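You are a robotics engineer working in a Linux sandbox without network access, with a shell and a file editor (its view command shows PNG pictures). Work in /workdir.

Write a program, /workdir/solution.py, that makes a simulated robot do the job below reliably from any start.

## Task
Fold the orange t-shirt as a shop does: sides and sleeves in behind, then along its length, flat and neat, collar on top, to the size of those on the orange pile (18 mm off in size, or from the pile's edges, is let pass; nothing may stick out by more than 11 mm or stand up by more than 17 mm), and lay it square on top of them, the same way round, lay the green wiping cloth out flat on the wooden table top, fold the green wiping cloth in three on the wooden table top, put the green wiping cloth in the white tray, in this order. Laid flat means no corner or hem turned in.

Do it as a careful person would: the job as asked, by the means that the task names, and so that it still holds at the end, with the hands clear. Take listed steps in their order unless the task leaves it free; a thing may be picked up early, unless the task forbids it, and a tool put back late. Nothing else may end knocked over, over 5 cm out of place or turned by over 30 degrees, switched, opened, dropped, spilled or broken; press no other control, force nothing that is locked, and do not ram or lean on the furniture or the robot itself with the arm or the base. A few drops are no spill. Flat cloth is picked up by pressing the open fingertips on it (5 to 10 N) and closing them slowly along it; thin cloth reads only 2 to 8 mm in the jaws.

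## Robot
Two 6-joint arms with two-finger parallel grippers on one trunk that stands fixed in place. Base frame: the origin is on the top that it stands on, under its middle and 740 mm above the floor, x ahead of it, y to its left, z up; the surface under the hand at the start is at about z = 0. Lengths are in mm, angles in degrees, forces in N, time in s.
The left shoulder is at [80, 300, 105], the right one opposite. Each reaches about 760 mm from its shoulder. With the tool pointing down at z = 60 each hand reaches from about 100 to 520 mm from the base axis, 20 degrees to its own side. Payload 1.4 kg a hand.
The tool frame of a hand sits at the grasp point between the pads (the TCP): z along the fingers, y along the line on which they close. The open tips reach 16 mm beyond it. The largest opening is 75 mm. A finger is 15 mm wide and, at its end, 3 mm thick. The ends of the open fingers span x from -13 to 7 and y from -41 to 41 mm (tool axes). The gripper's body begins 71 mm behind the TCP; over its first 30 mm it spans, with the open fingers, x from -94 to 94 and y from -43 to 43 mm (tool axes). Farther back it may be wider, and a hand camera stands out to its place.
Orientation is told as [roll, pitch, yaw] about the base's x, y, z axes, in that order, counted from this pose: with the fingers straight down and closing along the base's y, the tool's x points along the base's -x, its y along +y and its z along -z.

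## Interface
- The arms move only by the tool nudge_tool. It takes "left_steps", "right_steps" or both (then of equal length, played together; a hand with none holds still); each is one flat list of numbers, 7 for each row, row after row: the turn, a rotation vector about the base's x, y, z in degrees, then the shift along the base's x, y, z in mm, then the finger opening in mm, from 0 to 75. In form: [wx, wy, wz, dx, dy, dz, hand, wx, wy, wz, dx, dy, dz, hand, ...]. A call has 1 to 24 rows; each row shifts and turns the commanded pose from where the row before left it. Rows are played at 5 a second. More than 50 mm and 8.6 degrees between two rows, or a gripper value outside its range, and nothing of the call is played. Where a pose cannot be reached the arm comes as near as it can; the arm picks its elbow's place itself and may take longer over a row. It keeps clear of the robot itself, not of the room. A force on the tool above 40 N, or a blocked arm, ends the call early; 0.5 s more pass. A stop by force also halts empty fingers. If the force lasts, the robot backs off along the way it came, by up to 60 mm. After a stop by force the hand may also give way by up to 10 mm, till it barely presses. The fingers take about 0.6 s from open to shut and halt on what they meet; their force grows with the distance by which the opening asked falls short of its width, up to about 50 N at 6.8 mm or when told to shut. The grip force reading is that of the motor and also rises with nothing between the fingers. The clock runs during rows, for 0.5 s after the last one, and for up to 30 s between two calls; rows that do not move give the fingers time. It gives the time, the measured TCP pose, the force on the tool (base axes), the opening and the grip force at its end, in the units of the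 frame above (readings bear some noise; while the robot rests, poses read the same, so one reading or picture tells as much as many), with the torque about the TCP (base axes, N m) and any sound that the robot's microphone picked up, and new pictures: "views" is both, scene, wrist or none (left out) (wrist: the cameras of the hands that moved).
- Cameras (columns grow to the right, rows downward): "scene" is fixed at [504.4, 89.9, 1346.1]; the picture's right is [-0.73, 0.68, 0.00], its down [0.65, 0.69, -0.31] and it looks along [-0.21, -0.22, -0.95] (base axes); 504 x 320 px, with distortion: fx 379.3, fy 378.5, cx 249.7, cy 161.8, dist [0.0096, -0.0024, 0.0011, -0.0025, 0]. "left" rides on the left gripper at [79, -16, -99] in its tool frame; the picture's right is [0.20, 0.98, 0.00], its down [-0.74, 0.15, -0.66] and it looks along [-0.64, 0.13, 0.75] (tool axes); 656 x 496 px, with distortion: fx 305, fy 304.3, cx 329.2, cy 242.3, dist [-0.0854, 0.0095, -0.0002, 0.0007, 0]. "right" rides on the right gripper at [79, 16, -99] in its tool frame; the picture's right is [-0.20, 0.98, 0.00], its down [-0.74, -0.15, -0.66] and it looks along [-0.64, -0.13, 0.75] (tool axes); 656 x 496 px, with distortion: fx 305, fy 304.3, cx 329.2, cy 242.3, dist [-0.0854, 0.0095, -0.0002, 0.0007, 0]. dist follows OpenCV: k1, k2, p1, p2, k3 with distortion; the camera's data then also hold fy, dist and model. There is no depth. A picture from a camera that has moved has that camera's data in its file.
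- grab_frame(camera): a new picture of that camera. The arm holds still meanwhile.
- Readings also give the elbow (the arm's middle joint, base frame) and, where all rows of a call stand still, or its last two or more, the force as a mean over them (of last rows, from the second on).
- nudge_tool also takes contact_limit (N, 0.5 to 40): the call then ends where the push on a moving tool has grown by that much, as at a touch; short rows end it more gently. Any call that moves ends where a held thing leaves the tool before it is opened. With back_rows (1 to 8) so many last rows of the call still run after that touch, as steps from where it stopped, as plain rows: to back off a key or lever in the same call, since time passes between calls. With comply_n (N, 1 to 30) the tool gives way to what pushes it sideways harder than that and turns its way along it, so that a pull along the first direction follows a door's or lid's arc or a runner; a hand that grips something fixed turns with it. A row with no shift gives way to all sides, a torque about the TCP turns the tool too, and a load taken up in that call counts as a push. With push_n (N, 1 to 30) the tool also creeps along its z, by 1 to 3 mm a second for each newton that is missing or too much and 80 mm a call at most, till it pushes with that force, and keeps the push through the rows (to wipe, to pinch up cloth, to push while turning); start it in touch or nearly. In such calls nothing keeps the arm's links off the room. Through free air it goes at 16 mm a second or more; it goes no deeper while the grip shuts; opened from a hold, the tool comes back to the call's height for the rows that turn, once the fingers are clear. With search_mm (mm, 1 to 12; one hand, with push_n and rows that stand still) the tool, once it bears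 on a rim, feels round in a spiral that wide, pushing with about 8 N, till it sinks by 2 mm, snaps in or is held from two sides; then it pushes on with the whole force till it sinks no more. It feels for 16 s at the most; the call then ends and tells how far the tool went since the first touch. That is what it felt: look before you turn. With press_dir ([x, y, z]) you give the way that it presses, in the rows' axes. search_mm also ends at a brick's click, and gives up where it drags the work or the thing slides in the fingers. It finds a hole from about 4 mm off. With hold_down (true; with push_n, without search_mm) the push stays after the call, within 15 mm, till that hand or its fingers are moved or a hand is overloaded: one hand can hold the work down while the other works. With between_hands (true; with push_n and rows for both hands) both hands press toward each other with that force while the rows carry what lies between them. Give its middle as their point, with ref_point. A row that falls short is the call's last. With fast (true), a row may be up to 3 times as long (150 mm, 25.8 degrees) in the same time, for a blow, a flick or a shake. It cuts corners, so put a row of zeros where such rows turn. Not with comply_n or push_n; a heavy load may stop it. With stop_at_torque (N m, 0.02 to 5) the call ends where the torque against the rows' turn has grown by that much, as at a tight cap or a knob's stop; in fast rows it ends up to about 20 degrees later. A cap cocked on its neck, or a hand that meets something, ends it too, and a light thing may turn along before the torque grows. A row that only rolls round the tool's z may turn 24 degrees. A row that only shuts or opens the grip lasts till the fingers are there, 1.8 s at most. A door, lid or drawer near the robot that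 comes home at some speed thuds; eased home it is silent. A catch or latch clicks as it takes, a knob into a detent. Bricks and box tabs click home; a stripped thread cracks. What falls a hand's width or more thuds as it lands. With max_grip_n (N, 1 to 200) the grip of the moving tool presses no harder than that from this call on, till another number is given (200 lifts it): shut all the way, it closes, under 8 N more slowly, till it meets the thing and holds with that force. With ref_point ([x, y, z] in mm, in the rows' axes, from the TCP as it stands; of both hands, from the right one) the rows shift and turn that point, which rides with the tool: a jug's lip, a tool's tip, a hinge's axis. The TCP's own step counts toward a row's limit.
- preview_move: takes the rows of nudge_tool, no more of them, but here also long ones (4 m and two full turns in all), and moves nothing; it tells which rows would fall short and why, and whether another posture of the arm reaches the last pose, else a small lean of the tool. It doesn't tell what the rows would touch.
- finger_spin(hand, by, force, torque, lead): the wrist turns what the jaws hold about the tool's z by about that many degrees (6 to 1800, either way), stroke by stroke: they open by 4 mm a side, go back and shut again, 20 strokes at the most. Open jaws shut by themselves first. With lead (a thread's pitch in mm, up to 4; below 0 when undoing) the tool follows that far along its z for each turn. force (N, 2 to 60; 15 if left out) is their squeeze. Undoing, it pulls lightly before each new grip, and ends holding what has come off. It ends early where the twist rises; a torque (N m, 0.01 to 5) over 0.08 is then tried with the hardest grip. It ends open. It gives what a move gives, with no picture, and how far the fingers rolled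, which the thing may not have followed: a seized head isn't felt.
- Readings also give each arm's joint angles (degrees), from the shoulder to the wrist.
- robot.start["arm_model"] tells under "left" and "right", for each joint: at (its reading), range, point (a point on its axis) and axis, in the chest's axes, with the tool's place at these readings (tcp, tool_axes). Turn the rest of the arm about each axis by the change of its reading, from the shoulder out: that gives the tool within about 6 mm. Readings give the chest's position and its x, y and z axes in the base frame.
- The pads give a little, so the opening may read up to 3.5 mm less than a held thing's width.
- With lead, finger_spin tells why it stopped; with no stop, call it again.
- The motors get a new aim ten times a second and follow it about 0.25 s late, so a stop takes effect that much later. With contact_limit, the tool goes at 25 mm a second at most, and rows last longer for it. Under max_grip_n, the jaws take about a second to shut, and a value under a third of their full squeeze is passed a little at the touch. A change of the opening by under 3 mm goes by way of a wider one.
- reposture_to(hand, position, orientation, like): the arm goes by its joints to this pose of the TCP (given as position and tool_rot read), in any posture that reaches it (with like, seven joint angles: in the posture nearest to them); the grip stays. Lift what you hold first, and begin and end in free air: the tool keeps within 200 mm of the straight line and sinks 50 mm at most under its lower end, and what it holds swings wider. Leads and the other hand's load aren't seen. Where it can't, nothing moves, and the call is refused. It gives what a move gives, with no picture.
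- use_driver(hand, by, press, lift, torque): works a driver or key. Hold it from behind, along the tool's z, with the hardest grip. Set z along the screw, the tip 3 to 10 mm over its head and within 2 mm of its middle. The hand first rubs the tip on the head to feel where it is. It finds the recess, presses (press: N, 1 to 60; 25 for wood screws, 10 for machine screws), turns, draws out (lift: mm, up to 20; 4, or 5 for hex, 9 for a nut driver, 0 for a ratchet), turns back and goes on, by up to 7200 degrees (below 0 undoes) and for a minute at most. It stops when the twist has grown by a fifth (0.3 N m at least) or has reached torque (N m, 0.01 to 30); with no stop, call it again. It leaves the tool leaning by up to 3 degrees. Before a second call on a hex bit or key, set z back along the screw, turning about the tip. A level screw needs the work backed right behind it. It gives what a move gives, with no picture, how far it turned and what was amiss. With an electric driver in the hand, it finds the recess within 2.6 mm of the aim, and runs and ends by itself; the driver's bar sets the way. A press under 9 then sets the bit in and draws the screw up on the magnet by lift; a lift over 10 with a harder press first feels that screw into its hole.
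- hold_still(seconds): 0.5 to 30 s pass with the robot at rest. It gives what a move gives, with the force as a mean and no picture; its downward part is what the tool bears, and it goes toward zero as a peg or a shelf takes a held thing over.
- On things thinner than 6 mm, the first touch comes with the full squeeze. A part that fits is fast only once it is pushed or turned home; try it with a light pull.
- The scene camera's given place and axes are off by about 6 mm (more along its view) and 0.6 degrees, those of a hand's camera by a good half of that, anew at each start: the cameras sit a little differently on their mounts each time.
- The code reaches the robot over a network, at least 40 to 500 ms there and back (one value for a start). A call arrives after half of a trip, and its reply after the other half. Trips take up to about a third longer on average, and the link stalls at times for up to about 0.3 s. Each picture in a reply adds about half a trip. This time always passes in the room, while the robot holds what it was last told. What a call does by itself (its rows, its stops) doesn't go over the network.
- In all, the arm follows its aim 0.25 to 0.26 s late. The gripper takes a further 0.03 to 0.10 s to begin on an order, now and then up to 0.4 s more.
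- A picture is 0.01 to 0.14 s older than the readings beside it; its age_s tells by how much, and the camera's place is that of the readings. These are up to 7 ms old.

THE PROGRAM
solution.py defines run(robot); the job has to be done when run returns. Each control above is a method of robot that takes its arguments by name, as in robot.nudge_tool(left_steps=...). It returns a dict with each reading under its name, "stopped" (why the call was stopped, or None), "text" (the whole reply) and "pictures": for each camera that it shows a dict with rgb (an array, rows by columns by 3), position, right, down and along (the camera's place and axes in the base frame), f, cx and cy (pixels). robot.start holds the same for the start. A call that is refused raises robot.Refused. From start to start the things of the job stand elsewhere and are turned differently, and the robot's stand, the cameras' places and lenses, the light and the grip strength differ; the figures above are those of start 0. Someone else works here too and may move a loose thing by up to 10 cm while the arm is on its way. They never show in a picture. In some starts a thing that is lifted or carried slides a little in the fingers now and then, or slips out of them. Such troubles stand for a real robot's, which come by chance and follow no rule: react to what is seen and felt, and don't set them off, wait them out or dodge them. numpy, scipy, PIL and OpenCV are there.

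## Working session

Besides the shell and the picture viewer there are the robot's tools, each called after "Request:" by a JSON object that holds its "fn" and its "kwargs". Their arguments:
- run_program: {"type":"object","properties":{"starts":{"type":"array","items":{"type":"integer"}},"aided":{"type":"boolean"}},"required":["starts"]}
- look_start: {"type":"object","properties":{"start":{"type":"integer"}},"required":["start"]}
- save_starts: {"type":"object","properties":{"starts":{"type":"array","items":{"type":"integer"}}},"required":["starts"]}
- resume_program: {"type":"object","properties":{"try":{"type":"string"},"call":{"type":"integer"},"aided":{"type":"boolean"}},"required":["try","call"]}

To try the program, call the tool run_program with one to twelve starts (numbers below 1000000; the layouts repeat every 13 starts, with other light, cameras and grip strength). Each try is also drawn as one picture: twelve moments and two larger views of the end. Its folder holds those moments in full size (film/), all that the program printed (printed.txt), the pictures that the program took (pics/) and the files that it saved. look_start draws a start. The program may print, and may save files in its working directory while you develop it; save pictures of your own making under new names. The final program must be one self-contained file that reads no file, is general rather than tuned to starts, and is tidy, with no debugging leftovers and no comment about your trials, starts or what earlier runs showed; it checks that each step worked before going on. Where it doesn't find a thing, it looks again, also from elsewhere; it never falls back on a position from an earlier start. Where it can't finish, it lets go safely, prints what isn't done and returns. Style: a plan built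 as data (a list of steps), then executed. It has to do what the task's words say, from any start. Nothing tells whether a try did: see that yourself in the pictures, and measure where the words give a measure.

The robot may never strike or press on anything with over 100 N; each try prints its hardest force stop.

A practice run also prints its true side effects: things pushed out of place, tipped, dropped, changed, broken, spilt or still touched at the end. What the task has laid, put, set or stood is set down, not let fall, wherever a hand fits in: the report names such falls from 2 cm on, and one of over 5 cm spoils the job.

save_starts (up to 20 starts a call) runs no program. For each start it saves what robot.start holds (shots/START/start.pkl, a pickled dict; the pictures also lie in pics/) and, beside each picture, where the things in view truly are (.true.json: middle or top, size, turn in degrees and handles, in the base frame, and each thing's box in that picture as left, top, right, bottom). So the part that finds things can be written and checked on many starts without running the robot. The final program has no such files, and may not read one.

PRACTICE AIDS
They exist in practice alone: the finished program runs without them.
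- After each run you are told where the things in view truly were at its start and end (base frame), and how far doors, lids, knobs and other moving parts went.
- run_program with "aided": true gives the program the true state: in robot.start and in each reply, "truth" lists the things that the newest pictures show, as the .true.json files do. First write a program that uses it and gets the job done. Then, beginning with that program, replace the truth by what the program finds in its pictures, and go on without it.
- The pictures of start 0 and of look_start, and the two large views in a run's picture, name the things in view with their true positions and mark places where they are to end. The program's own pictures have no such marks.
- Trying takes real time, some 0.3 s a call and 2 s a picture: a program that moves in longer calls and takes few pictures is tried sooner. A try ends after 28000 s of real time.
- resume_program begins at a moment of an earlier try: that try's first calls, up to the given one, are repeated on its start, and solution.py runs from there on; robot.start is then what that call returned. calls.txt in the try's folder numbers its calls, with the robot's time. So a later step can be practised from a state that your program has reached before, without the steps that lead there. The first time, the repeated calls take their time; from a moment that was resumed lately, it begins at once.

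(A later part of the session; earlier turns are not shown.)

```bash
cd /workdir; cat src/c_rig.py src/e_hand.py
```

```text
# ------------------------------------------------------------------ motion

HULL = np.array([(x, y, z) for x in (-42, 16) for y in (-52, 0, 52) for z in (-71, -101)]
                + [(x, y, z) for x in (60, 96) for y in (-36, 0, 36) for z in (-82, -120)], float)


class Pose:
    def __init__(self, tip, tool, opening=None):
        self.tip, self.tool, self.opening = np.array(tip, float), np.array(tool, float), opening

    @property
    def tcp(self):
        return self.tip - self.tool @ TIP

    def shifted(self, by, opening=None):
        return Pose(self.tip + by, self.tool, self.opening if opening is None else opening)

    def toward(self, other, share):
        spin = Rotation.from_rotvec(turn_between(self.tool, other.tool) * share, degrees=True).as_matrix()
        return Pose(self.tip + (other.tip - self.tip) * share, spin @ self.tool,
                    self.opening + (other.opening - self.opening) * share)


class Offsets:
    """How far the scene camera's map lies from each hand's readings, learnt from the hand cameras.

    A Gaussian process: both hands share the scene camera's error, and each adds its own.
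    """

    MIDDLE = np.array([400.0, -200.0])

    def __init__(self):
        self.samples = []

    def add(self, side, xy, shift):
        self.samples.append((side, np.array(xy), np.array(shift)))

    def covariance(self, side_a, a, side_b, b):
        linear = 0.018 ** 2 * ((a - self.MIDDLE) @ (b - self.MIDDLE))
        own = 5 ** 2 + linear + 3 ** 2 * math.exp(-np.sum((a - b) ** 2) / (2 * 150 ** 2))
        return 12 ** 2 + linear + (side_a == side_b) * own

    def at(self, side, xy):
        """The shift from reading to map there, and how unsure it is."""
        if not self.samples:
            return np.zeros(2), 18.0
        xy = np.array(xy[:2], float)
        known = np.array([[self.covariance(*a[:2], *b[:2]) for b in self.samples] for a in self.samples])
        link = np.array([self.covariance(side, xy, *a[:2]) for a in self.samples])
        weights = np.linalg.solve(known + 9 * np.eye(len(link)), link)
        doubt = max(self.covariance(side, xy, side, xy) - weights @ link, 0)
        return weights @ np.array([a[2] for a in self.samples]), math.sqrt(doubt + 25)

    def to_arm(self, side, xy):
        return np.array(xy[:2]) - self.at(side, xy)[0]


PARKED = {"left": 0.0, "right": -85.0}


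class Rig:
    """Both arms: keeps the commanded poses and turns paths into rows."""

    def __init__(self, robot):
        self.robot, self.reply = robot, dict(robot.start)
        self.arms = {side: Arm(side, robot.start) for side in SIDES}
        self.aim = {side: self.read(side) for side in SIDES}
        self.adrift = set()
        self.offsets = Offsets()
        self.obstacles = {}

    def read(self, side):
        tool = Rotation.from_euler("xyz", self.reply[side + "_tool_rot"], degrees=True).as_matrix() @ FINGERS_DOWN
        tip = np.array(self.reply[side + "_position"]) + tool @ TIP
        return Pose(tip, tool, float(np.clip(self.reply[side + "_grip_width"], 0, 75)))

    def rows_along(self, paths, speed, grip_speed):
        """One pose a row for each hand; the hands pass their waypoints together."""
        def between(starts, goals, shift, spin, opening):
            count = max(max(np.linalg.norm(goal.tcp - starts[side].tcp) / shift, abs(goal.opening - starts[side].opening) / opening,
                            np.linalg.norm(turn_between(starts[side].tool, goal.tool)) / spin, 1) for side, goal in goals.items())
            count = math.ceil(count - 1e-6)
            return [{side: starts[side].toward(goal, (n + 1) / count) for side, goal in goals.items()} for n in range(count)]

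        last = {side: self.aim[side] for side in paths}
        rows = [last]
        for k in range(max(map(len, paths.values()))):
            goals = {side: path[min(k, len(path) - 1)] for side, path in paths.items()}
            goals = {side: Pose(goal.tip, goal.tool, last[side].opening if goal.opening is None else goal.opening)
                     for side, goal in goals.items()}
            for row in between(last, goals, min(speed / 5, 120), np.clip(speed / 25, 8, 20), grip_speed / 5):
                reached = {side: Pose(*self.arms[side].nearest(pose.tip, pose.tool), pose.opening) for side, pose in row.items()}
                rows += between(rows[-1], reached, 145, 25, 80)
            last = goals
        return {side: [row[side] for row in rows[1:]] for side in paths}

    def move(self, paths, speed=200.0, grip_speed=150.0, **options):
        """Plays the waypoints of one hand or both. Tells why it stopped early, else None."""
        rows = self.rows_along(paths, speed, grip_speed)
        count = len(next(iter(rows.values())))
        for first in range(0, count, 24):
            steps = {}
            for side in rows:
                poses = [self.aim[side]] + rows[side][first:first + 24]
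                steps[side + "_steps"] = [[*turn_between(a.tool, b.tool), *(b.tcp - a.tcp), min(max(b.opening, 0), 75)]
                                          for a, b in zip(poses, poses[1:])]
                self.aim[side] = poses[-1]
            table = np.vstack(list(steps.values()))
            extra = dict(options)
            if np.linalg.norm(table[:, :3], axis=1).max() > 8.5 or np.linalg.norm(table[:, 3:6], axis=1).max() > 49.5:
                extra["fast"] = True
            self.reply = self.robot.nudge_tool(**{k: [float(v) for row in t for v in row] for k, t in steps.items()}, **extra)
            short = [line for line in self.reply["text"].splitlines() if "out of reach" in line]
            if self.reply["stopped"] or short:
                for side in rows:
                    here = self.read(side)
                    self.aim[side] = Pose(here.tip, here.tool, self.aim[side].opening)
                self.adrift |= set(rows)
                return self.reply["stopped"] or short[0]
        return None

    def pose(self, side, xy, z, heading=None, opening=None, lean=0.0, roll=0.0):
        """A pose with the fingers as steep as the arm allows, but leaning by at least `lean`."""
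        arm, tip = self.arms[side], at_height(xy, z)
        heading = arm.outward(tip) if heading is None else heading
        return Pose(tip, tool_axes(heading, arm.easy_lean(tip, heading, roll, lean), roll), opening)

    def headroom(self, side, pose):
        """How far the gripper's body and camera are above the table and the obstacles, which are blocks with their heights."""
        hull = pose.tcp + HULL @ pose.tool.T
        xy, floor = hull[:, :2] + self.offsets.at(side, pose.tip)[0], np.zeros(len(hull))
        for block, top in self.obstacles.items():
            gap = (np.abs(block.frame.local(xy)) - [block.length / 2, block.width / 2]).max(axis=1)
            floor = np.maximum(floor, top - 2.5 * np.maximum(gap - 6, 0))
        return (hull[:, 2] - floor).min()

    def tilted(self, side, xy, z, tool, opening=None):
        """A pose with the given axes, tilted as far as its reach demands and raised as far as obstacles do."""
        tip = at_height(xy, z)
        pose = Pose(tip, self.arms[side].eased(tip, tool), opening)
        return pose.shifted(max(14 - self.headroom(side, pose), 0) * UP)

    def contact(self, side, xy):
        """What the tip's height reads when it touches the table; the arm sags as it stretches."""
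        return 2 + 6 * (np.linalg.norm(np.asarray(xy)[:2] - self.arms[side].base[:2]) / 600) ** 2

    def pressing(self, side, pose, newtons):
        return Pose(*self.arms[side].pushing(pose.tip, pose.tool, -newtons * UP), pose.opening)

    def by_joints(self, side, start, goal, count):
        """Waypoints from one pose to another, straight in the joints, which keeps them within reach."""
        arm = self.arms[side]
        q0, q1 = arm.solve(start.tip, start.tool)[0], arm.solve(goal.tip, goal.tool)[0]
        return [Pose(*arm.frames(q0 + (q1 - q0) * (k + 1) / count)[2:], goal.opening) for k in range(count)]

    def travel(self, goals, **options):
        """Free moves from poses above the work to others."""
        count = 1
        for side, goal in goals.items():
            arm, start = self.arms[side], self.aim[side]
            swing = np.abs(arm.solve(goal.tip, goal.tool)[0] - arm.solve(start.tip, start.tool)[0]).max()
            count = max(count, math.ceil(np.linalg.norm(goal.tip - start.tip) / 80), math.ceil(swing / 16))
        paths = {side: self.by_joints(side, self.aim[side], goal, count) for side, goal in goals.items()}
        return self.move(paths, speed=600, grip_speed=400, **options)

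    def park(self, headings=PARKED):
        """Draws the arms back from the table's middle, out of the scene camera's way."""
        goals = {side: self.pose(side, self.arms[side].base[:2] + 200 * along(heading), 200) for side, heading in headings.items()}
        goals = {side: goal for side, goal in goals.items() if np.linalg.norm(goal.tip - self.aim[side].tip) > 1}
        if goals:
            self.travel(goals)
        for side in self.adrift & set(goals):
            goal = goals[side]
            joints = np.insert(self.arms[side].solve(goal.tip, goal.tool)[0], 2, 0.0)
            angles = Rotation.from_matrix(goal.tool @ FINGERS_DOWN).as_euler("xyz", degrees=True)
            self.reply = self.robot.reposture_to(hand=side, position=goal.tcp.tolist(), orientation=angles.tolist(),
                                                 like=joints.tolist())
            self.aim[side] = Pose(goal.tip, goal.tool, self.aim[side].opening)
            self.adrift.discard(side)

    def skeleton(self, side, pose):
        """Points along an arm's middle line, and on to its hand camera."""
        arm = self.arms[side]
        joints, axes, _, _ = arm.frames(arm.solve(pose.tip, pose.tool)[0])
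        motor = joints[4] - 45 * axes[4] * arm.mirror[1, 1]
        chain = [*joints[1:5], motor, joints[4], pose.tip - 70 * pose.tool[:, 2], pose.tcp + pose.tool @ [55, 0, -100]]
        return np.vstack([np.linspace(a, b, 6) for a, b in zip(chain, chain[1:])])

    def look(self, name):
        picture = Picture(self.robot.grab_frame(camera=name)["pictures"][name])
        if name in SIDES:
            picture.hide_gripper(self.read(name))
        else:
            for side in SIDES:
                picture.hide_arm(self.skeleton(side, self.read(side)))
        return picture


# ---------------------------------------------------------------- handling

HOVER = 42.0
HELD = 0.6
SPLAY = 18
HANDED = {"left": 1, "right": -1}


class Setback(Exception):
    """A step did not work out; it may be tried again."""


def check(condition, otherwise):
    if not condition:
        raise Setback(otherwise)


def ease(t):
    return (1 - math.cos(math.pi * t)) / 2


def on_edge(xy, normal):
    """Finds the edge that faces `normal` near a point."""
    frame = Frame(xy, normal)

    def locate(points):
        local = frame.local(points)
        near = local[(np.abs(local[:, 1]) < 14) & (np.abs(local[:, 0]) < 30), 0]
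        return frame.place(np.median(near), 0) if len(near) >= 5 else None
    return locate


def by_corner(xy, normal, toward, back):
    """Finds the point of that edge that lies `back` short of the corner in the direction `toward`."""
    def locate(points):
        edge = on_edge(xy - 12 * along(toward), normal)(points)
        if edge is None:
            return None
        end = on_edge(edge - 24 * along(normal) + (back + 12) * along(toward), toward)(points)
        return edge + (12 if end is None else (end - edge) @ along(toward) - back) * along(toward)
    return locate


def at_tip(xy, normal, inset):
    """Finds the point `inset` inside the outermost one toward `normal` near a point."""
    def locate(points):
        near = points[np.linalg.norm(points - xy, axis=1) < 42]
        reach = near @ along(normal)
        return near[reach > reach.max() - 2].mean(axis=0) - inset * along(normal) if len(near) >= 12 else None
    return locate


class Grip:
    """A pinch: the inner finger rests `bite` inside an edge point, and the outer one comes to it from `outside` that point.

    The hand rolls by up to `scoop` so that the outer finger stays on the table while the inner one is `thickness` above it.
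    """

    def __init__(self, edge, normal, bite, heading, locate=None, outside=8.0, thickness=4.0, scoop=15.0, lean=0):
        self.edge, self.normal, self.bite, self.heading = np.array(edge), normal, bite, heading
        self.locate, self.outside = locate or on_edge(edge, normal), outside
        self.thickness, self.scoop, self.lean = thickness, scoop, lean
        self.pose = self.shift = None

    @property
    def span(self):
        return min((self.bite + self.outside) / abs(along(self.heading + 90) @ along(self.normal)), 74)

    @property
    def jaws(self):
        """Where the jaws meet, on the map."""
        return self.edge - self.bite * along(self.normal)


def side_of(patch, frame, u, sign):
    """How far the patch reaches from the frame's axis at u, on the side `sign`."""
    local = frame.local(patch.outline)
    return (local[np.abs(local[:, 0] - u) < 8, 1] * sign).max(initial=0)


def side_grips(patch, frame, bite, back, **style):
    """A grip for each hand on the two side edges, `back` short of the near end."""
    u, grips = frame.local(patch.outline)[:, 0].min() + back, {}
    for side, sign in HANDED.items():
        normal = frame.heading + 90 * sign
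        edge = frame.place(u, sign * side_of(patch, frame, u + 16, sign))
        grips[side] = Grip(edge, normal, bite, frame.heading, by_corner(edge, normal, frame.heading + 180, back), **style)
    return grips


def end_grips(patch, frame, length, way, apart, bite, **style):
    """A grip for each hand on the far edge (way +1) or the near edge (way -1), with the cameras outward."""
    normal, grips = frame.heading + 90 - 90 * way, {}
    for side, sign in HANDED.items():
        edge = on_edge(frame.place(way * length / 2, sign * apart / 2), normal)(patch.outline)
        check(edge is not None, "the cloth has no straight edge to take it by")
        grips[side] = Grip(edge, normal, bite, frame.heading - 90 * sign, lean=SPLAY, **style)
    return grips


def sight(rig, side, colour):
    tip = rig.read(side).tip
    return Sighting(rig.look(side), colour, tip, *rig.offsets.at(side, tip), 0.6 * rig.contact(side, tip))


def learn(rig, side, sighting):
    log("reg", side, sighting.pivot, "pred", rig.offsets.at(side, sighting.pivot)[0], sighting.error, round(sighting.fit, 2))  #dev
    if sighting.fit > 0.6:
        rig.offsets.add(side, sighting.pivot[:2] + sighting.shift, sighting.shift)


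def carry(rig, paths, **options):
    """Moves hands that hold cloth."""
    stop = rig.move(paths, **options)
    show(rig, "carry", paths)  #dev
    check(stop is None, stop)


def settle(rig, goals, speed=80.0):
    """Corrects the hands once for what their readings lag behind the goals."""
    lag = {side: np.clip(rig.read(side).tip - goal.tip, -15, 15) * [1, 1, 0] for side, goal in goals.items()}
    if max(np.linalg.norm(v) for v in lag.values()) > 3:
        carry(rig, {side: [rig.aim[side].shifted(-lag[side])] for side in goals}, speed=speed)


def pinching_tool(rig, side, grip, rolls=range(0, 46, 5)):
    """The steepest axes with which a hand reaches a grip, its outer finger no higher than its inner one, and their margin."""
    arm, xy = rig.arms[side], rig.offsets.to_arm(side, grip.jaws)
    inward = -np.sign(along(grip.heading + 90) @ along(grip.normal))
    best, most = None, -math.inf
    for lean, roll in sorted(((lean, roll) for lean in range(grip.lean, 46, 3) for roll in rolls), key=lambda tilt: math.hypot(*tilt)):
        tool, shut = (tool_axes(grip.heading, lean, inward * angle) for angle in (roll, max(roll, grip.scoop)))
        room = min(min(margin, 119 - abs(q[5])) for q, margin in (arm.solve(at_height(xy, HOVER + 8), tool), arm.solve(at_height(xy, 5), shut)))
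        if room > most:
            room = min(room, rig.headroom(side, Pose(at_height(xy, 0), shut)) - 3)
        if room > most:
            best, most = tool, room
        if most > 5:
            break
    return best, most


def pinch(rig, patch, grips, force=5.0, sure=True):
    """Takes hold of a cloth with one hand or both; a hand that shuts on nothing tries again with a larger bite."""
    for _ in range(3):
        close_on(rig, patch, grips, force, sure)
        grips = {side: grip for side, grip in grips.items() if rig.read(side).opening < HELD}
        if not grips:
            return
        log("MISS", list(grips))  #dev
        let_go(rig, {side: grip.normal for side, grip in grips.items()}, 22, 8)
        for grip in grips.values():
            grip.bite += 5
    raise Setback("the fingers shut on nothing")


def close_on(rig, patch, grips, force, sure):
    """Looks at each grip's place from close by, presses and shuts the fingers there, and leaves that pose in the grip."""
    for side, grip in grips.items():
        grip.shift = rig.offsets.at(side, grip.jaws)[0]
    tools = {side: pinching_tool(rig, side, grip)[0] for side, grip in grips.items()}

    def pose(side, share=0.0, height=0.0):
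        grip, tool = grips[side], tools[side]
        opening, sign = grip.span * (1 - share), np.sign(tool[:2, 1] @ along(grip.normal))
        roll = min(math.degrees(math.asin(min(grip.thickness / max(opening, 1), 1))), grip.scoop)
        tool = turn(np.cross(UP, sign * tool[:, 1]), max(roll + math.degrees(math.asin(sign * tool[2, 1])), 0)) @ tool
        outer = sign * tool[:, 1]
        xy = grip.jaws - grip.shift + opening * outer[:2]
        return Pose(at_height(xy, rig.contact(side, xy) + height) - outer * opening / 2, tool, opening)

    stop = rig.travel({side: pose(side, 0, HOVER) for side in grips})
    show(rig, "above", grips)  #dev
    check(stop is None, stop)
    for side, grip in grips.items():
        sighting = sight(rig, side, patch.colour)
        align(patch, [sighting])
        if sure:
            learn(rig, side, sighting)
        edge = grip.locate(sighting.cast(patch.level)[0])
        log("edge", side, grip.edge, edge, "head", round(grip.heading), "tool", tools[side][:, 2].round(2).tolist(), "normal", round(grip.normal))  #dev
        check(edge is not None or sighting.fit > 0.6 or not sure, "the cloth is not where it was seen")
        grip.edge, grip.shift = grip.edge if edge is None else edge, sighting.shift
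    rig.move({side: [pose(side, 0, 26), pose(side, 0, 14)] for side in grips})
    lag = {side: np.clip(rig.read(side).tip - rig.aim[side].tip, -12, 12) * [1, 1, 0] for side in grips}
    rig.move({side: [pose(side).shifted(-lag[side]), rig.pressing(side, pose(side).shifted(-lag[side]), 0.8 * force)] for side in grips})
    show(rig, "press", grips); [wrist(rig, s, "press") for s in grips if SEE]  #dev
    shares = np.linspace(0, 1, math.ceil(min(grip.span for grip in grips.values()) / 6) + 1)[1:]
    rig.move({side: [rig.pressing(side, pose(side, share).shifted(-lag[side]), force) for share in shares] for side in grips}, speed=400)
    show(rig, "shut", grips); [wrist(rig, s, "shut") for s in grips if SEE]  #dev
    for side, grip in grips.items():
        grip.pose = pose(side, 1)
    rig.move({side: [grip.pose.shifted(8 * UP)] for side, grip in grips.items()})
    show(rig, "held", grips)  #dev


def let_go(rig, ways, opening=22.0, slide=30.0):
    """Opens each hand, its lower finger staying put, and draws it away: first level toward the heading given, then up."""
    def path(side):
        start, way = rig.aim[side], at_height(along(ways[side]), 0)
        rise = abs(start.tool[2, 1]) * opening / 2
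        return [start.shifted(way + rise * UP, opening), start.shifted(slide * way + (rise + 2) * UP, opening),
                start.shifted((slide + 6) * way + 55 * UP, opening)]

    if rig.move({side: path(side) for side in ways}, grip_speed=60, speed=120):
        rig.move({side: path(side) for side in ways}, grip_speed=60, speed=120)
    show(rig, "free", ways)  #dev


def put_down(rig):
    """Lowers whatever the hands hold to the table and lets go."""
    holding = [side for side in SIDES if rig.aim[side].opening < 5 and rig.read(side).opening > HELD]
    if holding:
        rig.move({side: [rig.tilted(side, rig.aim[side].tip[:2], 20, rig.aim[side].tool)] for side in holding})
        let_go(rig, {side: 90 * HANDED[side] for side in holding})
    low = [side for side in SIDES if rig.aim[side].tip[2] < 60]
    if low:
        rig.move({side: [rig.aim[side].shifted((65 - rig.aim[side].tip[2]) * UP, 22)] for side in low})


def slide(rig, side, route, spin=0.0, thickness=0.0):
    """Presses the shut fingertips on a cloth and draws it over the table along a route of map points."""
    route = [rig.offsets.to_arm(side, xy) for xy in route]
    route = route[:1] + [b + 11 * unit(b - a) for a, b in zip(route, route[1:])]
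    spots = route[:1] + [xy for a, b in zip(route, route[1:]) for xy in np.linspace(a, b, 6)[1:]]
    close = min(np.linalg.norm(xy - rig.arms[side].base[:2]) for xy in route) < 195
    heading = rig.arms[side].outward(np.mean(route, axis=0)) + 80 * close
    poses = [rig.pose(side, xy, rig.contact(side, xy) + thickness, heading + spin * k / (len(spots) - 1), 0) for k, xy in enumerate(spots)]
    rig.travel({side: poses[0].shifted(50 * UP)})
    rig.move({side: [poses[0]] + [rig.pressing(side, pose, 5.0) for pose in poses] + [poses[-1].shifted(50 * UP)]}, speed=120)


def held_tool(side, heading, spin=0.0, tilt=0.0):
    """A hand on a side edge, turned about the upright by `spin` and leaning outward by `tilt`."""
    return turn(at_height(along(heading), 0), -HANDED[side] * tilt) @ tool_axes(heading + spin)


def end_tool(side, heading, roll):
    """A hand on an end edge: it leans away from the other hand, and its fingertips are rolled toward the heading."""
    return tool_axes(heading - 90 * HANDED[side], SPLAY, roll * HANDED[side])


class Berth:
    """Where a folded cloth is to be laid: on a block, at the height `top`, by hands on its far edge (way +1) or near edge."""

    def __init__(self, block, top, thickness, way, roll, offset=(0.0, 0.0)):
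        self.block, self.top, self.thickness, self.way, self.roll = block, top, thickness, way, roll
        self.offset, self.shifts = offset, {}

    def pose(self, rig, side, u, v, z, opening=0):
        xy = self.block.frame.place(u + self.offset[0], v + self.offset[1])
        xy = xy - self.shifts.get(side, rig.offsets.at(side, xy)[0])
        tool = end_tool(side, self.block.frame.heading, -self.way * self.roll)
        return rig.tilted(side, xy, self.top + z + rig.contact(side, xy), tool, opening)

    def survey(self, rig, u, v):
        """Each hand looks at the block from just above the place where it will let go."""
        goals = {side: self.pose(rig, side, u, sign * v, self.thickness + 45, 70) for side, sign in HANDED.items()}
        rig.travel({side: rig.tilted(side, goal.tip[:2] + [-20, -40], goal.tip[2] + 60, goal.tool, 70) for side, goal in goals.items()})
        stop = rig.travel(goals)
        show(rig, "survey")  #dev
        check(stop is None, stop)
        sightings = {side: sight(rig, side, self.block.colour) for side in SIDES}
        align(self.block, list(sightings.values()))
        log("block", self.block.pose, [t for t in rig.reply.get("truth", []) if t["name"].startswith(("folded", "white"))][:1])  #dev
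        for side, sighting in sightings.items():
            learn(rig, side, sighting)
            self.shifts[side] = sighting.shift
        rig.travel({side: rig.tilted(side, xy, 150, end_tool(side, 10, 0), 70) for side, xy in (("left", (380, -70)), ("right", (400, -260)))})


def hand_over(rig, grips, frame, length, berth, overhang, dip, drop):
    """Lifts a folded cloth by one end till it hangs, sets its free end on the berth and lays it down from there."""
    way = berth.way
    local = {side: frame.local(grip.jaws) * [way, 1] for side, grip in grips.items()}
    hang = length / 2 + np.mean([at[0] for at in local.values()])
    high = berth.top + hang + 30
    log("jaws", local, "hang", round(hang))  #dev

    def lifted(side, share, z):
        start = grips[side].pose
        tool = start.toward(Pose(start.tip, end_tool(side, frame.heading, -way * berth.roll), 0), share).tool
        return rig.tilted(side, start.tip[:2] - way * 0.6 * hang * share ** 2 * along(frame.heading), z, tool, 0)

    def laid(side, s, z):
        return berth.pose(rig, side, way * (local[side][0] - hang + s), local[side][1], z)

    def reached(s, z):
        return all(rig.arms[side].solve(pose.tip, pose.tool)[1] > 2.5 for side in grips for pose in [laid(side, s, z)])

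    carry(rig, {side: [lifted(side, share, 15 + share * hang) for share in (0.25, 0.5, 0.75, 1)] + [lifted(side, 1, high)]
                for side in grips}, speed=170)
    snap(rig, "hang"); [wrist(rig, s, "hang") for s in grips]  #dev
    rig.obstacles[berth.block] = berth.top + berth.thickness
    first = next((s for s in np.arange(-overhang, 60, 4.0) if reached(s, hang + 14)), 60)
    log("first", first)  #dev
    carry(rig, {side: [laid(side, hang / 2, hang + 32), laid(side, first, hang + (30 if first < 0 else 16))] for side in grips}, speed=200)
    path = [(first + 6, hang - dip - max(first, 0))]
    path += [tuple(p) for p in np.linspace(path[-1], (hang - 12, drop + 6), 6)[1:]] + [(hang, drop)]
    carry(rig, {side: [laid(side, s, z) for s, z in path] for side in grips}, speed=130)
    settle(rig, {side: laid(side, hang, drop) for side in grips})
    snap(rig, "laid", z=berth.top); [wrist(rig, s, "laid") for s in grips]  #dev
```

```bash
cd /workdir; cat src/d_see.py
```

```text
# ------------------------------------------------------------------ seeing

TABLE = Grid((-80, 820), (-820, 480), 2.0)
CLOTH_Z = 3.0
FINGER = [(x, y, z) for z, xs, ys in ((16, (4, -10), (0, 3)), (-55, (16, -42), (0, 26)), (-72, (16, -42), (0, 26)))
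          for x in xs for y in ys]
GRIPPER_BODY = [(x, y, z) for x in (-40, 15) for y in (-52, 52) for z in (-72, -100)]


class Picture(Camera):
    """A camera's picture with its colours sorted: a score above zero means cloth of that colour."""

    def __init__(self, picture):
        super().__init__(picture)
        smooth = cv2.GaussianBlur(self.rgb.astype(np.float32), (0, 0), 0.6)
        logs = np.log(smooth + 6)
        self.bright = smooth.max(axis=2)
        self.red, self.yellow = logs[..., 0] - logs[..., 1], logs[..., 1] - logs[..., 2]
        warm = self.red[(self.bright > 70) & (self.yellow > 0.2) & (self.red > 0.05)]
        split = 0.38
        for _ in range(4):
            low, high = warm[warm < split], warm[warm >= split]
            if min(len(low), len(high)) > 500:
                split = float(np.clip((np.median(low) + np.median(high)) / 2, 0.32, 0.44))
        self.score = {"orange": np.minimum(self.red - split, self.yellow - 0.25), "green": -0.2 - self.red}
        self.wood = (self.red > -0.2) & (self.red < split) & (self.yellow > 0.1) & (self.bright > 55)
        tone = np.median((self.red + self.yellow)[self.wood & (self.yellow > 0.22)]) if self.wood.any() else 0.5
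        self.score["white"] = np.minimum(np.minimum(0.6 * tone - self.red - self.yellow, self.red + 0.2), self.bright / 80 - 1)
        self.hidden = np.zeros(self.wood.shape, np.uint8)

    def hide_gripper(self, pose):
        """Marks what the fingers and the gripper's body cover in a hand camera's picture."""
        parts = [[(x, sign * (pose.opening / 2 + y), z) for x, y, z in FINGER] for sign in (1, -1)] + [GRIPPER_BODY]
        for part in parts:
            pixels = self.project(pose.tcp + np.array(part) @ pose.tool.T)
            cv2.fillConvexPoly(self.hidden, cv2.convexHull(pixels[pixels[:, 0] > -5000].astype(np.int32)), 1)
        self.hidden = cv2.dilate(self.hidden, disc(14))

    def hide_arm(self, skeleton):
        radii = 55 * self.focal[0] / np.linalg.norm(skeleton - self.position, axis=1)
        for pixel, radius in zip(self.project(skeleton), radii):
            cv2.circle(self.hidden, (int(pixel[0]), int(pixel[1])), int(radius), 1, -1)

    def mapped(self, mask, level):
        """A mask of the picture on the table map, without what the robot hides."""
        return TABLE.draw(self, (mask & (self.hidden == 0)).astype(np.uint8), level, cv2.INTER_NEAREST) > 0

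    def patches(self, colour, level, least_area):
        """The areas of that colour on the table map, largest first."""
        mask = (TABLE.draw(self, self.score[colour], level) > 0).astype(np.uint8)
        labels, _ = ndimage.label(cv2.morphologyEx(mask, cv2.MORPH_OPEN, disc(1)))
        areas = np.bincount(labels.ravel())[1:] * TABLE.cell ** 2
        return [Patch(labels == k + 1, colour, level) for k in np.argsort(-areas) if areas[k] >= least_area]

    def edge_pixels(self, colour):
        """Pixels where cloth of that colour borders on bare wood."""
        cloth = cv2.morphologyEx((self.score[colour] > 0).astype(np.uint8), cv2.MORPH_OPEN, disc(2))
        wood = cv2.morphologyEx((self.wood & (cloth == 0)).astype(np.uint8), cv2.MORPH_OPEN, disc(2))
        dark = cv2.dilate((self.bright < 40).astype(np.uint8), disc(5))
        rim = (cloth > cv2.erode(cloth, disc(1))) & (cv2.dilate(wood, disc(3)) > 0) & (dark == 0) & (self.hidden == 0)
        rows, cols = np.nonzero(rim)
        return np.column_stack([cols, rows]).astype(float)


def disc(radius):
    return cv2.getStructuringElement(cv2.MORPH_ELLIPSE, (2 * radius + 1, 2 * radius + 1))


class Patch:
    """A connected area on the table map."""

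    pose = doubt = np.zeros(0)

    def __init__(self, mask, colour, level, grid=TABLE):
        self.mask, self.colour, self.level, self.grid = ndimage.binary_fill_holes(mask), colour, level, grid
        rows, cols = np.nonzero(self.mask)
        self.points = grid.to_base(np.column_stack([cols, rows]))
        self.area = len(rows) * grid.cell ** 2
        self.centre = self.points.mean(axis=0)
        inside = self.mask.astype(np.uint8)
        contour = max(cv2.findContours(inside, cv2.RETR_EXTERNAL, cv2.CHAIN_APPROX_NONE)[0], key=len)
        self.outline = grid.to_base(contour[:, 0])
        inner, outer = (cv2.distanceTransform(m, cv2.DIST_L2, cv2.DIST_MASK_PRECISE) for m in (inside, 1 - inside))
        self.field = cv2.GaussianBlur(np.where(self.mask, 0.5 - inner, outer - 0.5).astype(float), (0, 0), 1.0) * grid.cell

    def distance(self, xy, eye=None, pose=None):
        """How far points lie outside the patch; below zero inside."""
        cells = self.grid.to_cells(np.reshape(xy, (-1, 2)))
        return ndimage.map_coordinates(self.field, [cells[:, 1], cells[:, 0]], order=1, mode="nearest")


class Frame:
    """A place and a heading on the table: u runs along the heading, v to its left."""

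    def __init__(self, origin, heading):
        self.origin, self.heading = np.array(origin, float), wrap(heading)
        self.axes = np.array([along(heading), along(heading + 90)])

    def local(self, xy):
        return (np.asarray(xy) - self.origin) @ self.axes.T

    def place(self, u, v):
        return self.origin + np.array([u, v]) @ self.axes


def fit_line(points):
    """Offset and slope of v over u through the points, heeding outliers little."""
    u, v = np.asarray(points, float).T
    weights = np.ones(len(u))
    for _ in range(6):
        slope, offset = np.polyfit(u, v, 1, w=weights)
        weights = 1 / np.sqrt(1 + ((v - offset - slope * u) / 3) ** 2)
    return offset, slope


def box_frame(patch, heading):
    """The middle and axis of a roughly oblong patch, within 45 degrees of `heading`, its length and its width."""
    centre, _, angle = cv2.minAreaRect(patch.outline.astype(np.float32))
    frame = Frame(centre, heading + wrap(angle - heading, 90))
    for _ in range(2):
        local = frame.local(patch.outline)
        low, high = local[:, 0].min(), local[:, 0].max()
        inset = min(35, (high - low) / 4)
        sides = local[(local[:, 0] > low + inset) & (local[:, 0] < high - inset)]
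        left, right = fit_line(sides[sides[:, 1] > 0]), fit_line(sides[sides[:, 1] < 0])
        frame = Frame(frame.place((low + high) / 2, (left[0] + right[0]) / 2),
                      frame.heading + math.degrees((left[1] + right[1]) / 2))
    return frame, np.ptp(frame.local(patch.outline)[:, 0]), left[0] - right[0]


class Block:
    """An upright prism on the table whose outline is known and whose pose (x, y, heading) is sought."""

    doubt = np.array([25.0, 25.0, 8.0])

    def __init__(self, colour, half_outline, foot, level):
        half = np.array(half_outline, float)
        self.colour, self.foot, self.level = colour, foot, level
        self.shape, self.pose = np.vstack([half, half[::-1] * [1, -1]]), None
        self.length, self.width = np.ptp(self.shape, axis=0)

    @property
    def frame(self):
        return Frame(self.pose[:2], self.pose[2])

    def distance(self, xy, eye, pose):
        """How far points on the top's level lie outside the prism as it looks from the eye."""
        frame = Frame(pose[:2], pose[2])
        eye_xy = frame.local(eye[:2])
        foot = eye_xy + (self.shape - eye_xy) * (eye[2] - self.level) / (eye[2] - self.foot)
        sides = spatial.ConvexHull(np.vstack([self.shape, foot])).equations
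        return (frame.local(xy) @ sides[:, :2].T + sides[:, 2]).max(axis=1)

    def search(self, inside, outside, headings):
        """Takes the pose that best agrees with two masks of the table map; gives the share of it that was seen."""
        evidence = (inside.astype(np.float32) - outside)[::2, ::2]
        reach = int(np.linalg.norm(self.shape, axis=1).max() / (2 * TABLE.cell)) + 10
        best = -math.inf
        for heading in headings:
            cells = reach - (self.shape @ Frame((0, 0), heading).axes)[:, ::-1] / (2 * TABLE.cell)
            body = cv2.fillPoly(np.zeros((2 * reach + 1,) * 2, np.uint8), [np.round(cells).astype(np.int32)], 1)
            ring = cv2.dilate(body, disc(4)) - body
            votes = cv2.filter2D(evidence, -1, body - 0.5 * ring.astype(np.float32), borderType=cv2.BORDER_CONSTANT)
            row, col = np.unravel_index(np.argmax(votes), votes.shape)
            if votes[row, col] / body.sum() > best:
                best, self.pose = votes[row, col] / body.sum(), np.array([*TABLE.to_base([2 * col, 2 * row]), heading])
        return best


class Sighting:
    """The edges of one colour in a picture, as rays from a camera whose pose is only roughly known.

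    Its error is a shift and a turn about `pivot`. The shift takes a hand's readings to the map.
    """

    def __init__(self, picture, colour, pivot=None, shift=(0, 0), spread=0.0, sag=0.0):
        pixels = picture.edge_pixels(colour)
        self.rays = picture.rays(pixels) if len(pixels) else np.zeros((0, 3))
        self.position, self.spread, self.fit = picture.position, spread, 0.0
        self.pivot = picture.position if pivot is None else pivot
        self.error = np.array([*shift, -sag, 0, 0, 0], float)
        self.doubt = np.full(6, 1e-3) if pivot is None else np.array([spread, spread, 2.0, 0.7, 0.7, 2.0])

    @property
    def shift(self):
        return self.error[:2]

    def cast(self, level, error=None, chosen=slice(None)):
        """Where the rays meet a level, and the eye that they come from."""
        error = self.error if error is None else error
        spin = Rotation.from_rotvec(error[3:], degrees=True).as_matrix()
        eye, rays = self.pivot + error[:3] + spin @ (self.position - self.pivot), self.rays[chosen] @ spin.T
        return (eye + rays * ((level - eye[2]) / np.minimum(rays[:, 2:], -0.05)))[:, :2], eye


def align(thing, sightings):
    """Fits sightings to a patch or a block; a block's pose is fitted with them. Sets each one's share that fits."""
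    parts = []
    for sighting in sightings:
        points, eye = sighting.cast(thing.level)
        if len(points) >= 30:
            by_hand = sighting.spread > 0
            far = np.linalg.norm(points - sighting.pivot[:2], axis=1) * by_hand
            gate = 25 + 1.5 * sighting.spread + 0.1 * far
            chosen = np.nonzero((far < 260) & (np.abs(thing.distance(points, eye, thing.pose)) < gate))[0]
            if len(chosen) >= 30:
                chosen = chosen[::max(1, len(chosen) // 300)]
                parts.append((sighting, chosen, 1.5 + far[chosen] / 100 + 1.5 * (not by_hand)))
    if not parts:
        return

    def gaps(values, k):
        sighting, chosen, noise = parts[k]
        return thing.distance(*sighting.cast(thing.level, values[6 * k:6 * k + 6], chosen), values[6 * len(parts):]) / noise

    def misfit(values, reach):
        every = [gaps(values, k) for k in range(len(parts))]
        softened = [math.sqrt(40 / len(e)) * np.sign(e) * reach * np.sqrt(np.log1p((e / reach) ** 2)) for e in every]
        return np.concatenate(softened + [(values - prior) / doubt])

    values = prior = np.concatenate([part[0].error for part in parts] + [thing.pose])
    doubt = np.concatenate([part[0].doubt for part in parts] + [thing.doubt])
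    for reach in (8.0, 3.0, 1.5):
        values = optimize.least_squares(misfit, values, x_scale=doubt, max_nfev=20, args=(reach,)).x
    for k, (sighting, _, _) in enumerate(parts):
        sighting.error, sighting.fit = values[6 * k:6 * k + 6], float(np.mean(np.abs(gaps(values, k)) < 2))
    thing.pose = values[6 * len(parts):]


def shirt_frame(patch):
    """The mirror axis of a spread shirt, from the top of its shoulders toward its hem, and its misfit."""
    outline = patch.outline[::3]

    def misfit(v):
        frame = Frame(patch.centre + v[1] * along(v[0] + 90), v[0])
        return patch.distance(frame.origin + (frame.local(outline) * [1, -1]) @ frame.axes)

    start = min(np.arange(0, 180, 3.0), key=lambda heading: np.abs(misfit([heading, 0])).mean())
    fit = optimize.least_squares(misfit, [start, 0.0], loss="soft_l1", f_scale=3).x
    frame = Frame(patch.centre + fit[1] * along(fit[0] + 90), fit[0])
    local = frame.local(patch.outline)
    if local[np.argmax(np.abs(local[:, 1])), 0] > 0:
        frame = Frame(frame.origin, frame.heading + 180)
    top = frame.local(patch.outline)[:, 0].min()
    return Frame(frame.place(top, 0), frame.heading), float(np.abs(misfit(fit)).mean())


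def cuff_of(patch, frame, sign):
    """The outer tip and the lower corner of the sleeve on the side `sign` of the frame."""
    local = frame.local(patch.outline) * [1, sign]
    length = local[:, 0].max()
    body = np.median(local[(local[:, 0] > 0.6 * length) & (local[:, 0] < 0.9 * length) & (local[:, 1] > 0), 1])
    sleeve = local[local[:, 1] > body + 20]
    tip, corner = sleeve[np.argmax(sleeve[:, 1])], sleeve[np.argmax(sleeve @ [1, 0.4])]
    return frame.place(*(tip * [1, sign])), frame.place(*(corner * [1, sign]))
```

```bash
cd /workdir; cat src/f_shirt.py
```

```text
# --------------------------------------------------------------- the shirt

PILE_OUTLINE = ((122, 88), (100, 96), (50, 103), (-10, 107), (-75, 108), (-102, 98), (-120, 84))
STRIP_Z, PACKET_Z = 7.0, 10.0


class Job:
    """What is known so far about the things on the table."""

    def __init__(self):
        self.pile = Block("orange", PILE_OUTLINE, 6.0, 33.0)
        self.pile_top = 41.0
        self.shirt_at = self.axis = self.green_at = None


def find_shirt(rig, job, level):
    rig.park()
    picture = rig.look("scene")
    report(rig, picture, "orange t-shirt", level)  #dev
    found = picture.patches("orange", level, 3000)
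    large = [patch for patch in found if patch.area > 25000]
    check(large, "the shirt is not in sight")
    shirt = large[0] if job.shirt_at is None else min(large, key=lambda patch: np.linalg.norm(patch.centre - job.shirt_at))
    job.shirt_at = shirt.centre
    find_pile(job, picture, shirt)
    rig.obstacles[job.pile] = job.pile_top
    return shirt


def find_pile(job, picture, shirt):
    pile = job.pile
    others = [patch.mask for patch in picture.patches("orange", pile.level, 3000) if shirt.distance(patch.centre)[0] > 0]
    check(others, "the pile is not in sight")
    inside = np.any(others, axis=0)
    pile.search(inside, picture.mapped(picture.wood, pile.level) & ~inside, np.arange(-42, 43, 3))
    align(pile, [Sighting(picture, "orange")])


def fold_edge(rig, line, sign):
    """Offset and slope of a side fold's edge from its line, outward; None if the arm hides too much of it."""
    picture = rig.look("scene")
    local = line.local(picture.on_level(picture.edge_pixels("orange"), STRIP_Z)) * [1, sign]
    local = local[(local[:, 0] > 60) & (local[:, 0] < 470) & (np.abs(local[:, 1] - 8) < 38)]
    if len(local) < 18 or np.ptp(local[:, 0]) < 160:
        return None
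    offset, slope = fit_line(local)
    return offset + 2, slope


def fold_side(rig, job, sign, drop, half=100.0, roll=25.0, bite=28, thickness=3.0):
    """Takes a sleeve by its cuff and lays it over in a low arc, which draws the body's side along."""
    shirt = find_shirt(rig, job, CLOTH_Z)
    if job.axis is None or sign > 0:
        job.axis = shirt_frame(shirt)[0]
    axis, side, short = job.axis, "right", 18.0
    tip, corner = cuff_of(shirt, axis, sign)
    normal = heading_of(corner - tip) + 90 * sign
    grip = Grip((tip + corner) / 2, normal, bite, min(wrap(normal + 90), wrap(normal - 90), key=abs), outside=12, thickness=thickness, scoop=10)
    pinch(rig, shirt, {side: grip}, 6.0)

    line = Frame(axis.place(0, sign * half), axis.heading)
    u, v = line.local(grip.jaws)
    start, z = grip.pose.tip[:2], grip.pose.tip[2]
    end, inward = rig.offsets.to_arm(side, line.place(u, -v + sign * short)), -sign * line.axes[1]
    heading = wrap(2 * line.heading - grip.heading)

    def pose(xy, height, share=1.0):
        tool = tool_axes(grip.heading + wrap(heading - grip.heading) * share, 0, sign * roll * min(1, 1.5 * share))
        return rig.tilted(side, xy, z + height, tool, 0)

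    carry(rig, {side: [pose(start + (end - start) * ease(t), 10 + (drop - 3) * t + 0.38 * abs(v) * math.sin(math.pi * t), ease(t))
                       for t in np.linspace(0.1, 1, 10)]})
    for gain in (0.8, 1.0):
        edge = fold_edge(rig, line, sign)
        log("fold edge", edge)  #dev
        if edge is None:
            end = end + inward * short * (gain < 1)
            break
        offset, slope = edge
        end = end + inward * max(2 * gain * (offset + slope * u), -4) - line.axes[0] * 1.6 * slope * abs(v)
        carry(rig, {side: [pose(end, drop + 7 * (gain < 1))]}, speed=80)
    carry(rig, {side: [pose(end, drop)]}, speed=80)
    let_go(rig, {side: heading - 90 * sign}, 20, 55)
    rig.move({side: [rig.pose(side, end + [-70, 0], 60, 0, 70)]}, speed=300, grip_speed=400); wrist(rig, side, "after"); log("TOP", truth(rig) and truth(rig)["top_z"])  #dev


def swing_strip(rig, job):
    """Slides the hem end of the folded strip to the left, to where both hands reach both of its ends."""
    for attempt in range(4):
        strip = find_shirt(rig, job, STRIP_Z)
        frame, length, width = box_frame(strip, job.axis.heading)
        job.axis = Frame(frame.place(-length / 2, 0), frame.heading)
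        near = np.linalg.norm(job.axis.place(42, -width / 2 + 10) - rig.arms["right"].base[:2])
        far = np.linalg.norm(job.axis.place(length - 45, width / 2 - 10) - rig.arms["left"].base[:2])
        log("strip", job.axis.origin, round(job.axis.heading, 1), round(length), round(width), "near", round(near), "far", round(far), profile(strip, job.axis))  #dev
        if near > 192 - 3 * attempt and far < 685:
            return
        goal = strip_goal(rig, job, length, width)
        spot = (0.75 * length, width / 2 - 25)
        slide(rig, "right", [job.axis.place(*spot), goal.place(*spot)], goal.heading - frame.heading)
        job.shirt_at = goal.place(length / 2, 0)
    raise Setback("the strip does not lie within reach of both hands")


def strip_goal(rig, job, length, width):
    """The strip turned about its collar end as far as the pile lets it, up to a good reach."""
    pivot, pile = job.axis.place(0.15 * length, 0), job.pile
    for heading in np.arange(0, 24.0):
        goal = Frame(pivot - 0.15 * length * along(heading), heading)
        while np.linalg.norm(goal.place(42, -width / 2 + 10) - rig.arms["right"].base[:2]) < 208:
            goal = Frame(goal.place(3, 0), heading)
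        edge = np.array([goal.place(u, width / 2) for u in np.linspace(0, length, 12)])
        gap = pile.distance(edge, at_height(pile.pose, 1000), pile.pose).min()
        if gap < 45 or np.linalg.norm(goal.place(length - 45, width / 2 - 10) - rig.arms["left"].base[:2]) < 645:
            break
    return goal


def hem_ahead(rig, side, frame, u, v):
    """How far beyond u a hand's camera sees the hem, by that hand's own readings; None if it does not see it."""
    sighting = sight(rig, side, "orange")
    local = (frame.local(sighting.cast(STRIP_Z)[0] - sighting.shift) - [u, v]) * [1, HANDED[side]]
    near = local[(np.abs(local[:, 0]) < 30) & (local[:, 1] > -70) & (local[:, 1] < 8), 0]
    return float(np.median(near)) if len(near) >= 25 else None


def fold_length(rig, job, height=100.0, spin=75.0, tilt=30.0, bite=22, beyond=14.0, thickness=5.0, back=30, away=45, release=(22, 30)):
    """Both hands take the shoulders and lay them on the hem."""
    strip = find_shirt(rig, job, STRIP_Z)
    frame, length, _ = box_frame(strip, job.axis.heading)
    frame = Frame(frame.place(-length / 2, 0), frame.heading)
    grips = side_grips(strip, frame, bite, back, thickness=thickness)
    pinch(rig, strip, grips)
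    local = {side: frame.local(grip.jaws) for side, grip in grips.items()}
    middle = (side_of(strip, frame, length - 40, 1) - side_of(strip, frame, length - 40, -1)) / 2
    half = (local["left"][1] - local["right"][1]) / 2
    log("jaws", local, middle, half)  #dev
    hems = {side: rig.offsets.to_arm(side, frame.place(length, middle + sign * half)) for side, sign in HANDED.items()}

    def pose(side, t):
        start, end = grips[side].pose.tip, hems[side] + (beyond - local[side][0]) * frame.axes[0]
        z = start[2] + 10 + 16 * t + (height - 20) * max(math.sin(math.pi * t), 0) ** 0.7
        lean = tilt * min(1, 4 * t) * (1 if side == "right" else min(1, 2.5 * (1 - t)))
        tool = held_tool(side, frame.heading, HANDED[side] * spin * min(1, 2 * t), lean)
        return rig.tilted(side, start[:2] + (end - start[:2]) * ease(t), z, tool, 0)

    carry(rig, {side: [pose(side, t) for t in np.linspace(0, 0.74, 11)[1:]] for side in SIDES}, speed=190)
    seen = {side: hem_ahead(rig, side, frame, *frame.local(hems[side])) for side in SIDES}
    log("hem", seen)  #dev
    known = [gap for gap in seen.values() if gap is not None] or [0.0]
    for side, gap in seen.items():
        hems[side] += (np.mean(known) if gap is None else gap) * frame.axes[0]
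    carry(rig, {side: [pose(side, t) for t in np.linspace(0.74, 1, 5)[1:]] for side in SIDES}, speed=150)
    settle(rig, {side: pose(side, 1) for side in SIDES})
    [wrist(rig, s, "land") for s in SIDES]; log("clear", [round(clearance(rig.read(s))) for s in SIDES])  #dev
    let_go(rig, {"left": frame.heading, "right": frame.heading - away}, *release)
    [wrist(rig, s, "landed") for s in SIDES]  #dev
    job.axis, job.shirt_at = frame, frame.place(0.75 * length, 0)


def turn_round(rig, job, bite=32, lift=10.0, final=384.0):
    """Tows the packet by its fold through a half circle, so that its collar end comes to face the robot."""
    packet, side = find_shirt(rig, job, PACKET_Z), "right"
    frame, length, width = box_frame(packet, job.axis.heading)
    log("packet", frame.origin, round(frame.heading, 1), round(length), round(width))  #dev
    edge = on_edge(frame.place(-length / 2, 0), frame.heading + 180)(packet.outline)
    check(edge is not None, "the packet has no straight fold")
    grip = Grip(edge, frame.heading + 180, bite, frame.heading - 88)
    pinch(rig, packet, {side: grip})
    radius, goal = 170.0, np.array([378.0, min(-200.0, job.pile.pose[1] - 325)])
    axle = grip.pose.tip[:2] + radius * along(frame.heading)
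    course = heading_of(goal - axle) % 360
    stations = [(axle, a) for a in np.linspace(frame.heading + 180, course, 3)]
    stations += [(axle + (goal - axle) * t, course) for t in np.linspace(0.2, 1, 5)]
    stations += [(goal, a) for a in np.linspace(course, final, 14)[1:]]
    carry(rig, {side: [rig.tilted(side, centre + radius * along(a), grip.pose.tip[2] + lift, tool_axes(a - 268), 0)
                       for centre, a in stations]}, speed=200)
    wrist(rig, side, "towed")  #dev
    let_go(rig, {side: final}, 30, 12)
    job.axis, job.shirt_at = Frame(goal, final), goal + 60 * along(final)


def stack(rig, job, bite=30, outside=10, thickness=9, scoop=40, roll=40, apart=150, drop=12, overhang=12, dip=12, release=(36, 35)):
    """Both hands lift the packet by all the layers of its collar end and lay it on the pile."""
    packet = find_shirt(rig, job, PACKET_Z)
    frame, length, width = box_frame(packet, job.axis.heading)
    log("packet", frame.origin, round(frame.heading, 1), round(length), round(width))  #dev
    berth = Berth(job.pile, job.pile_top, 26, -1, roll)
    berth.survey(rig, -95, apart / 2)
    grips = end_grips(packet, frame, length, -1, apart, bite, outside=outside, thickness=thickness, scoop=scoop)
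    pinch(rig, packet, grips, 6.0)
    hand_over(rig, grips, frame, length, berth, overhang, dip, drop)
    let_go(rig, dict.fromkeys(SIDES, job.pile.frame.heading + 180), *release)
    [wrist(rig, s, "freed") for s in SIDES]; rig.travel({s: rig.pose(s, job.pile.frame.place(-110, g * 110), 170, None, 70) for s, g in HANDED.items()}); [wrist(rig, s, "done") for s in SIDES]  #dev
```

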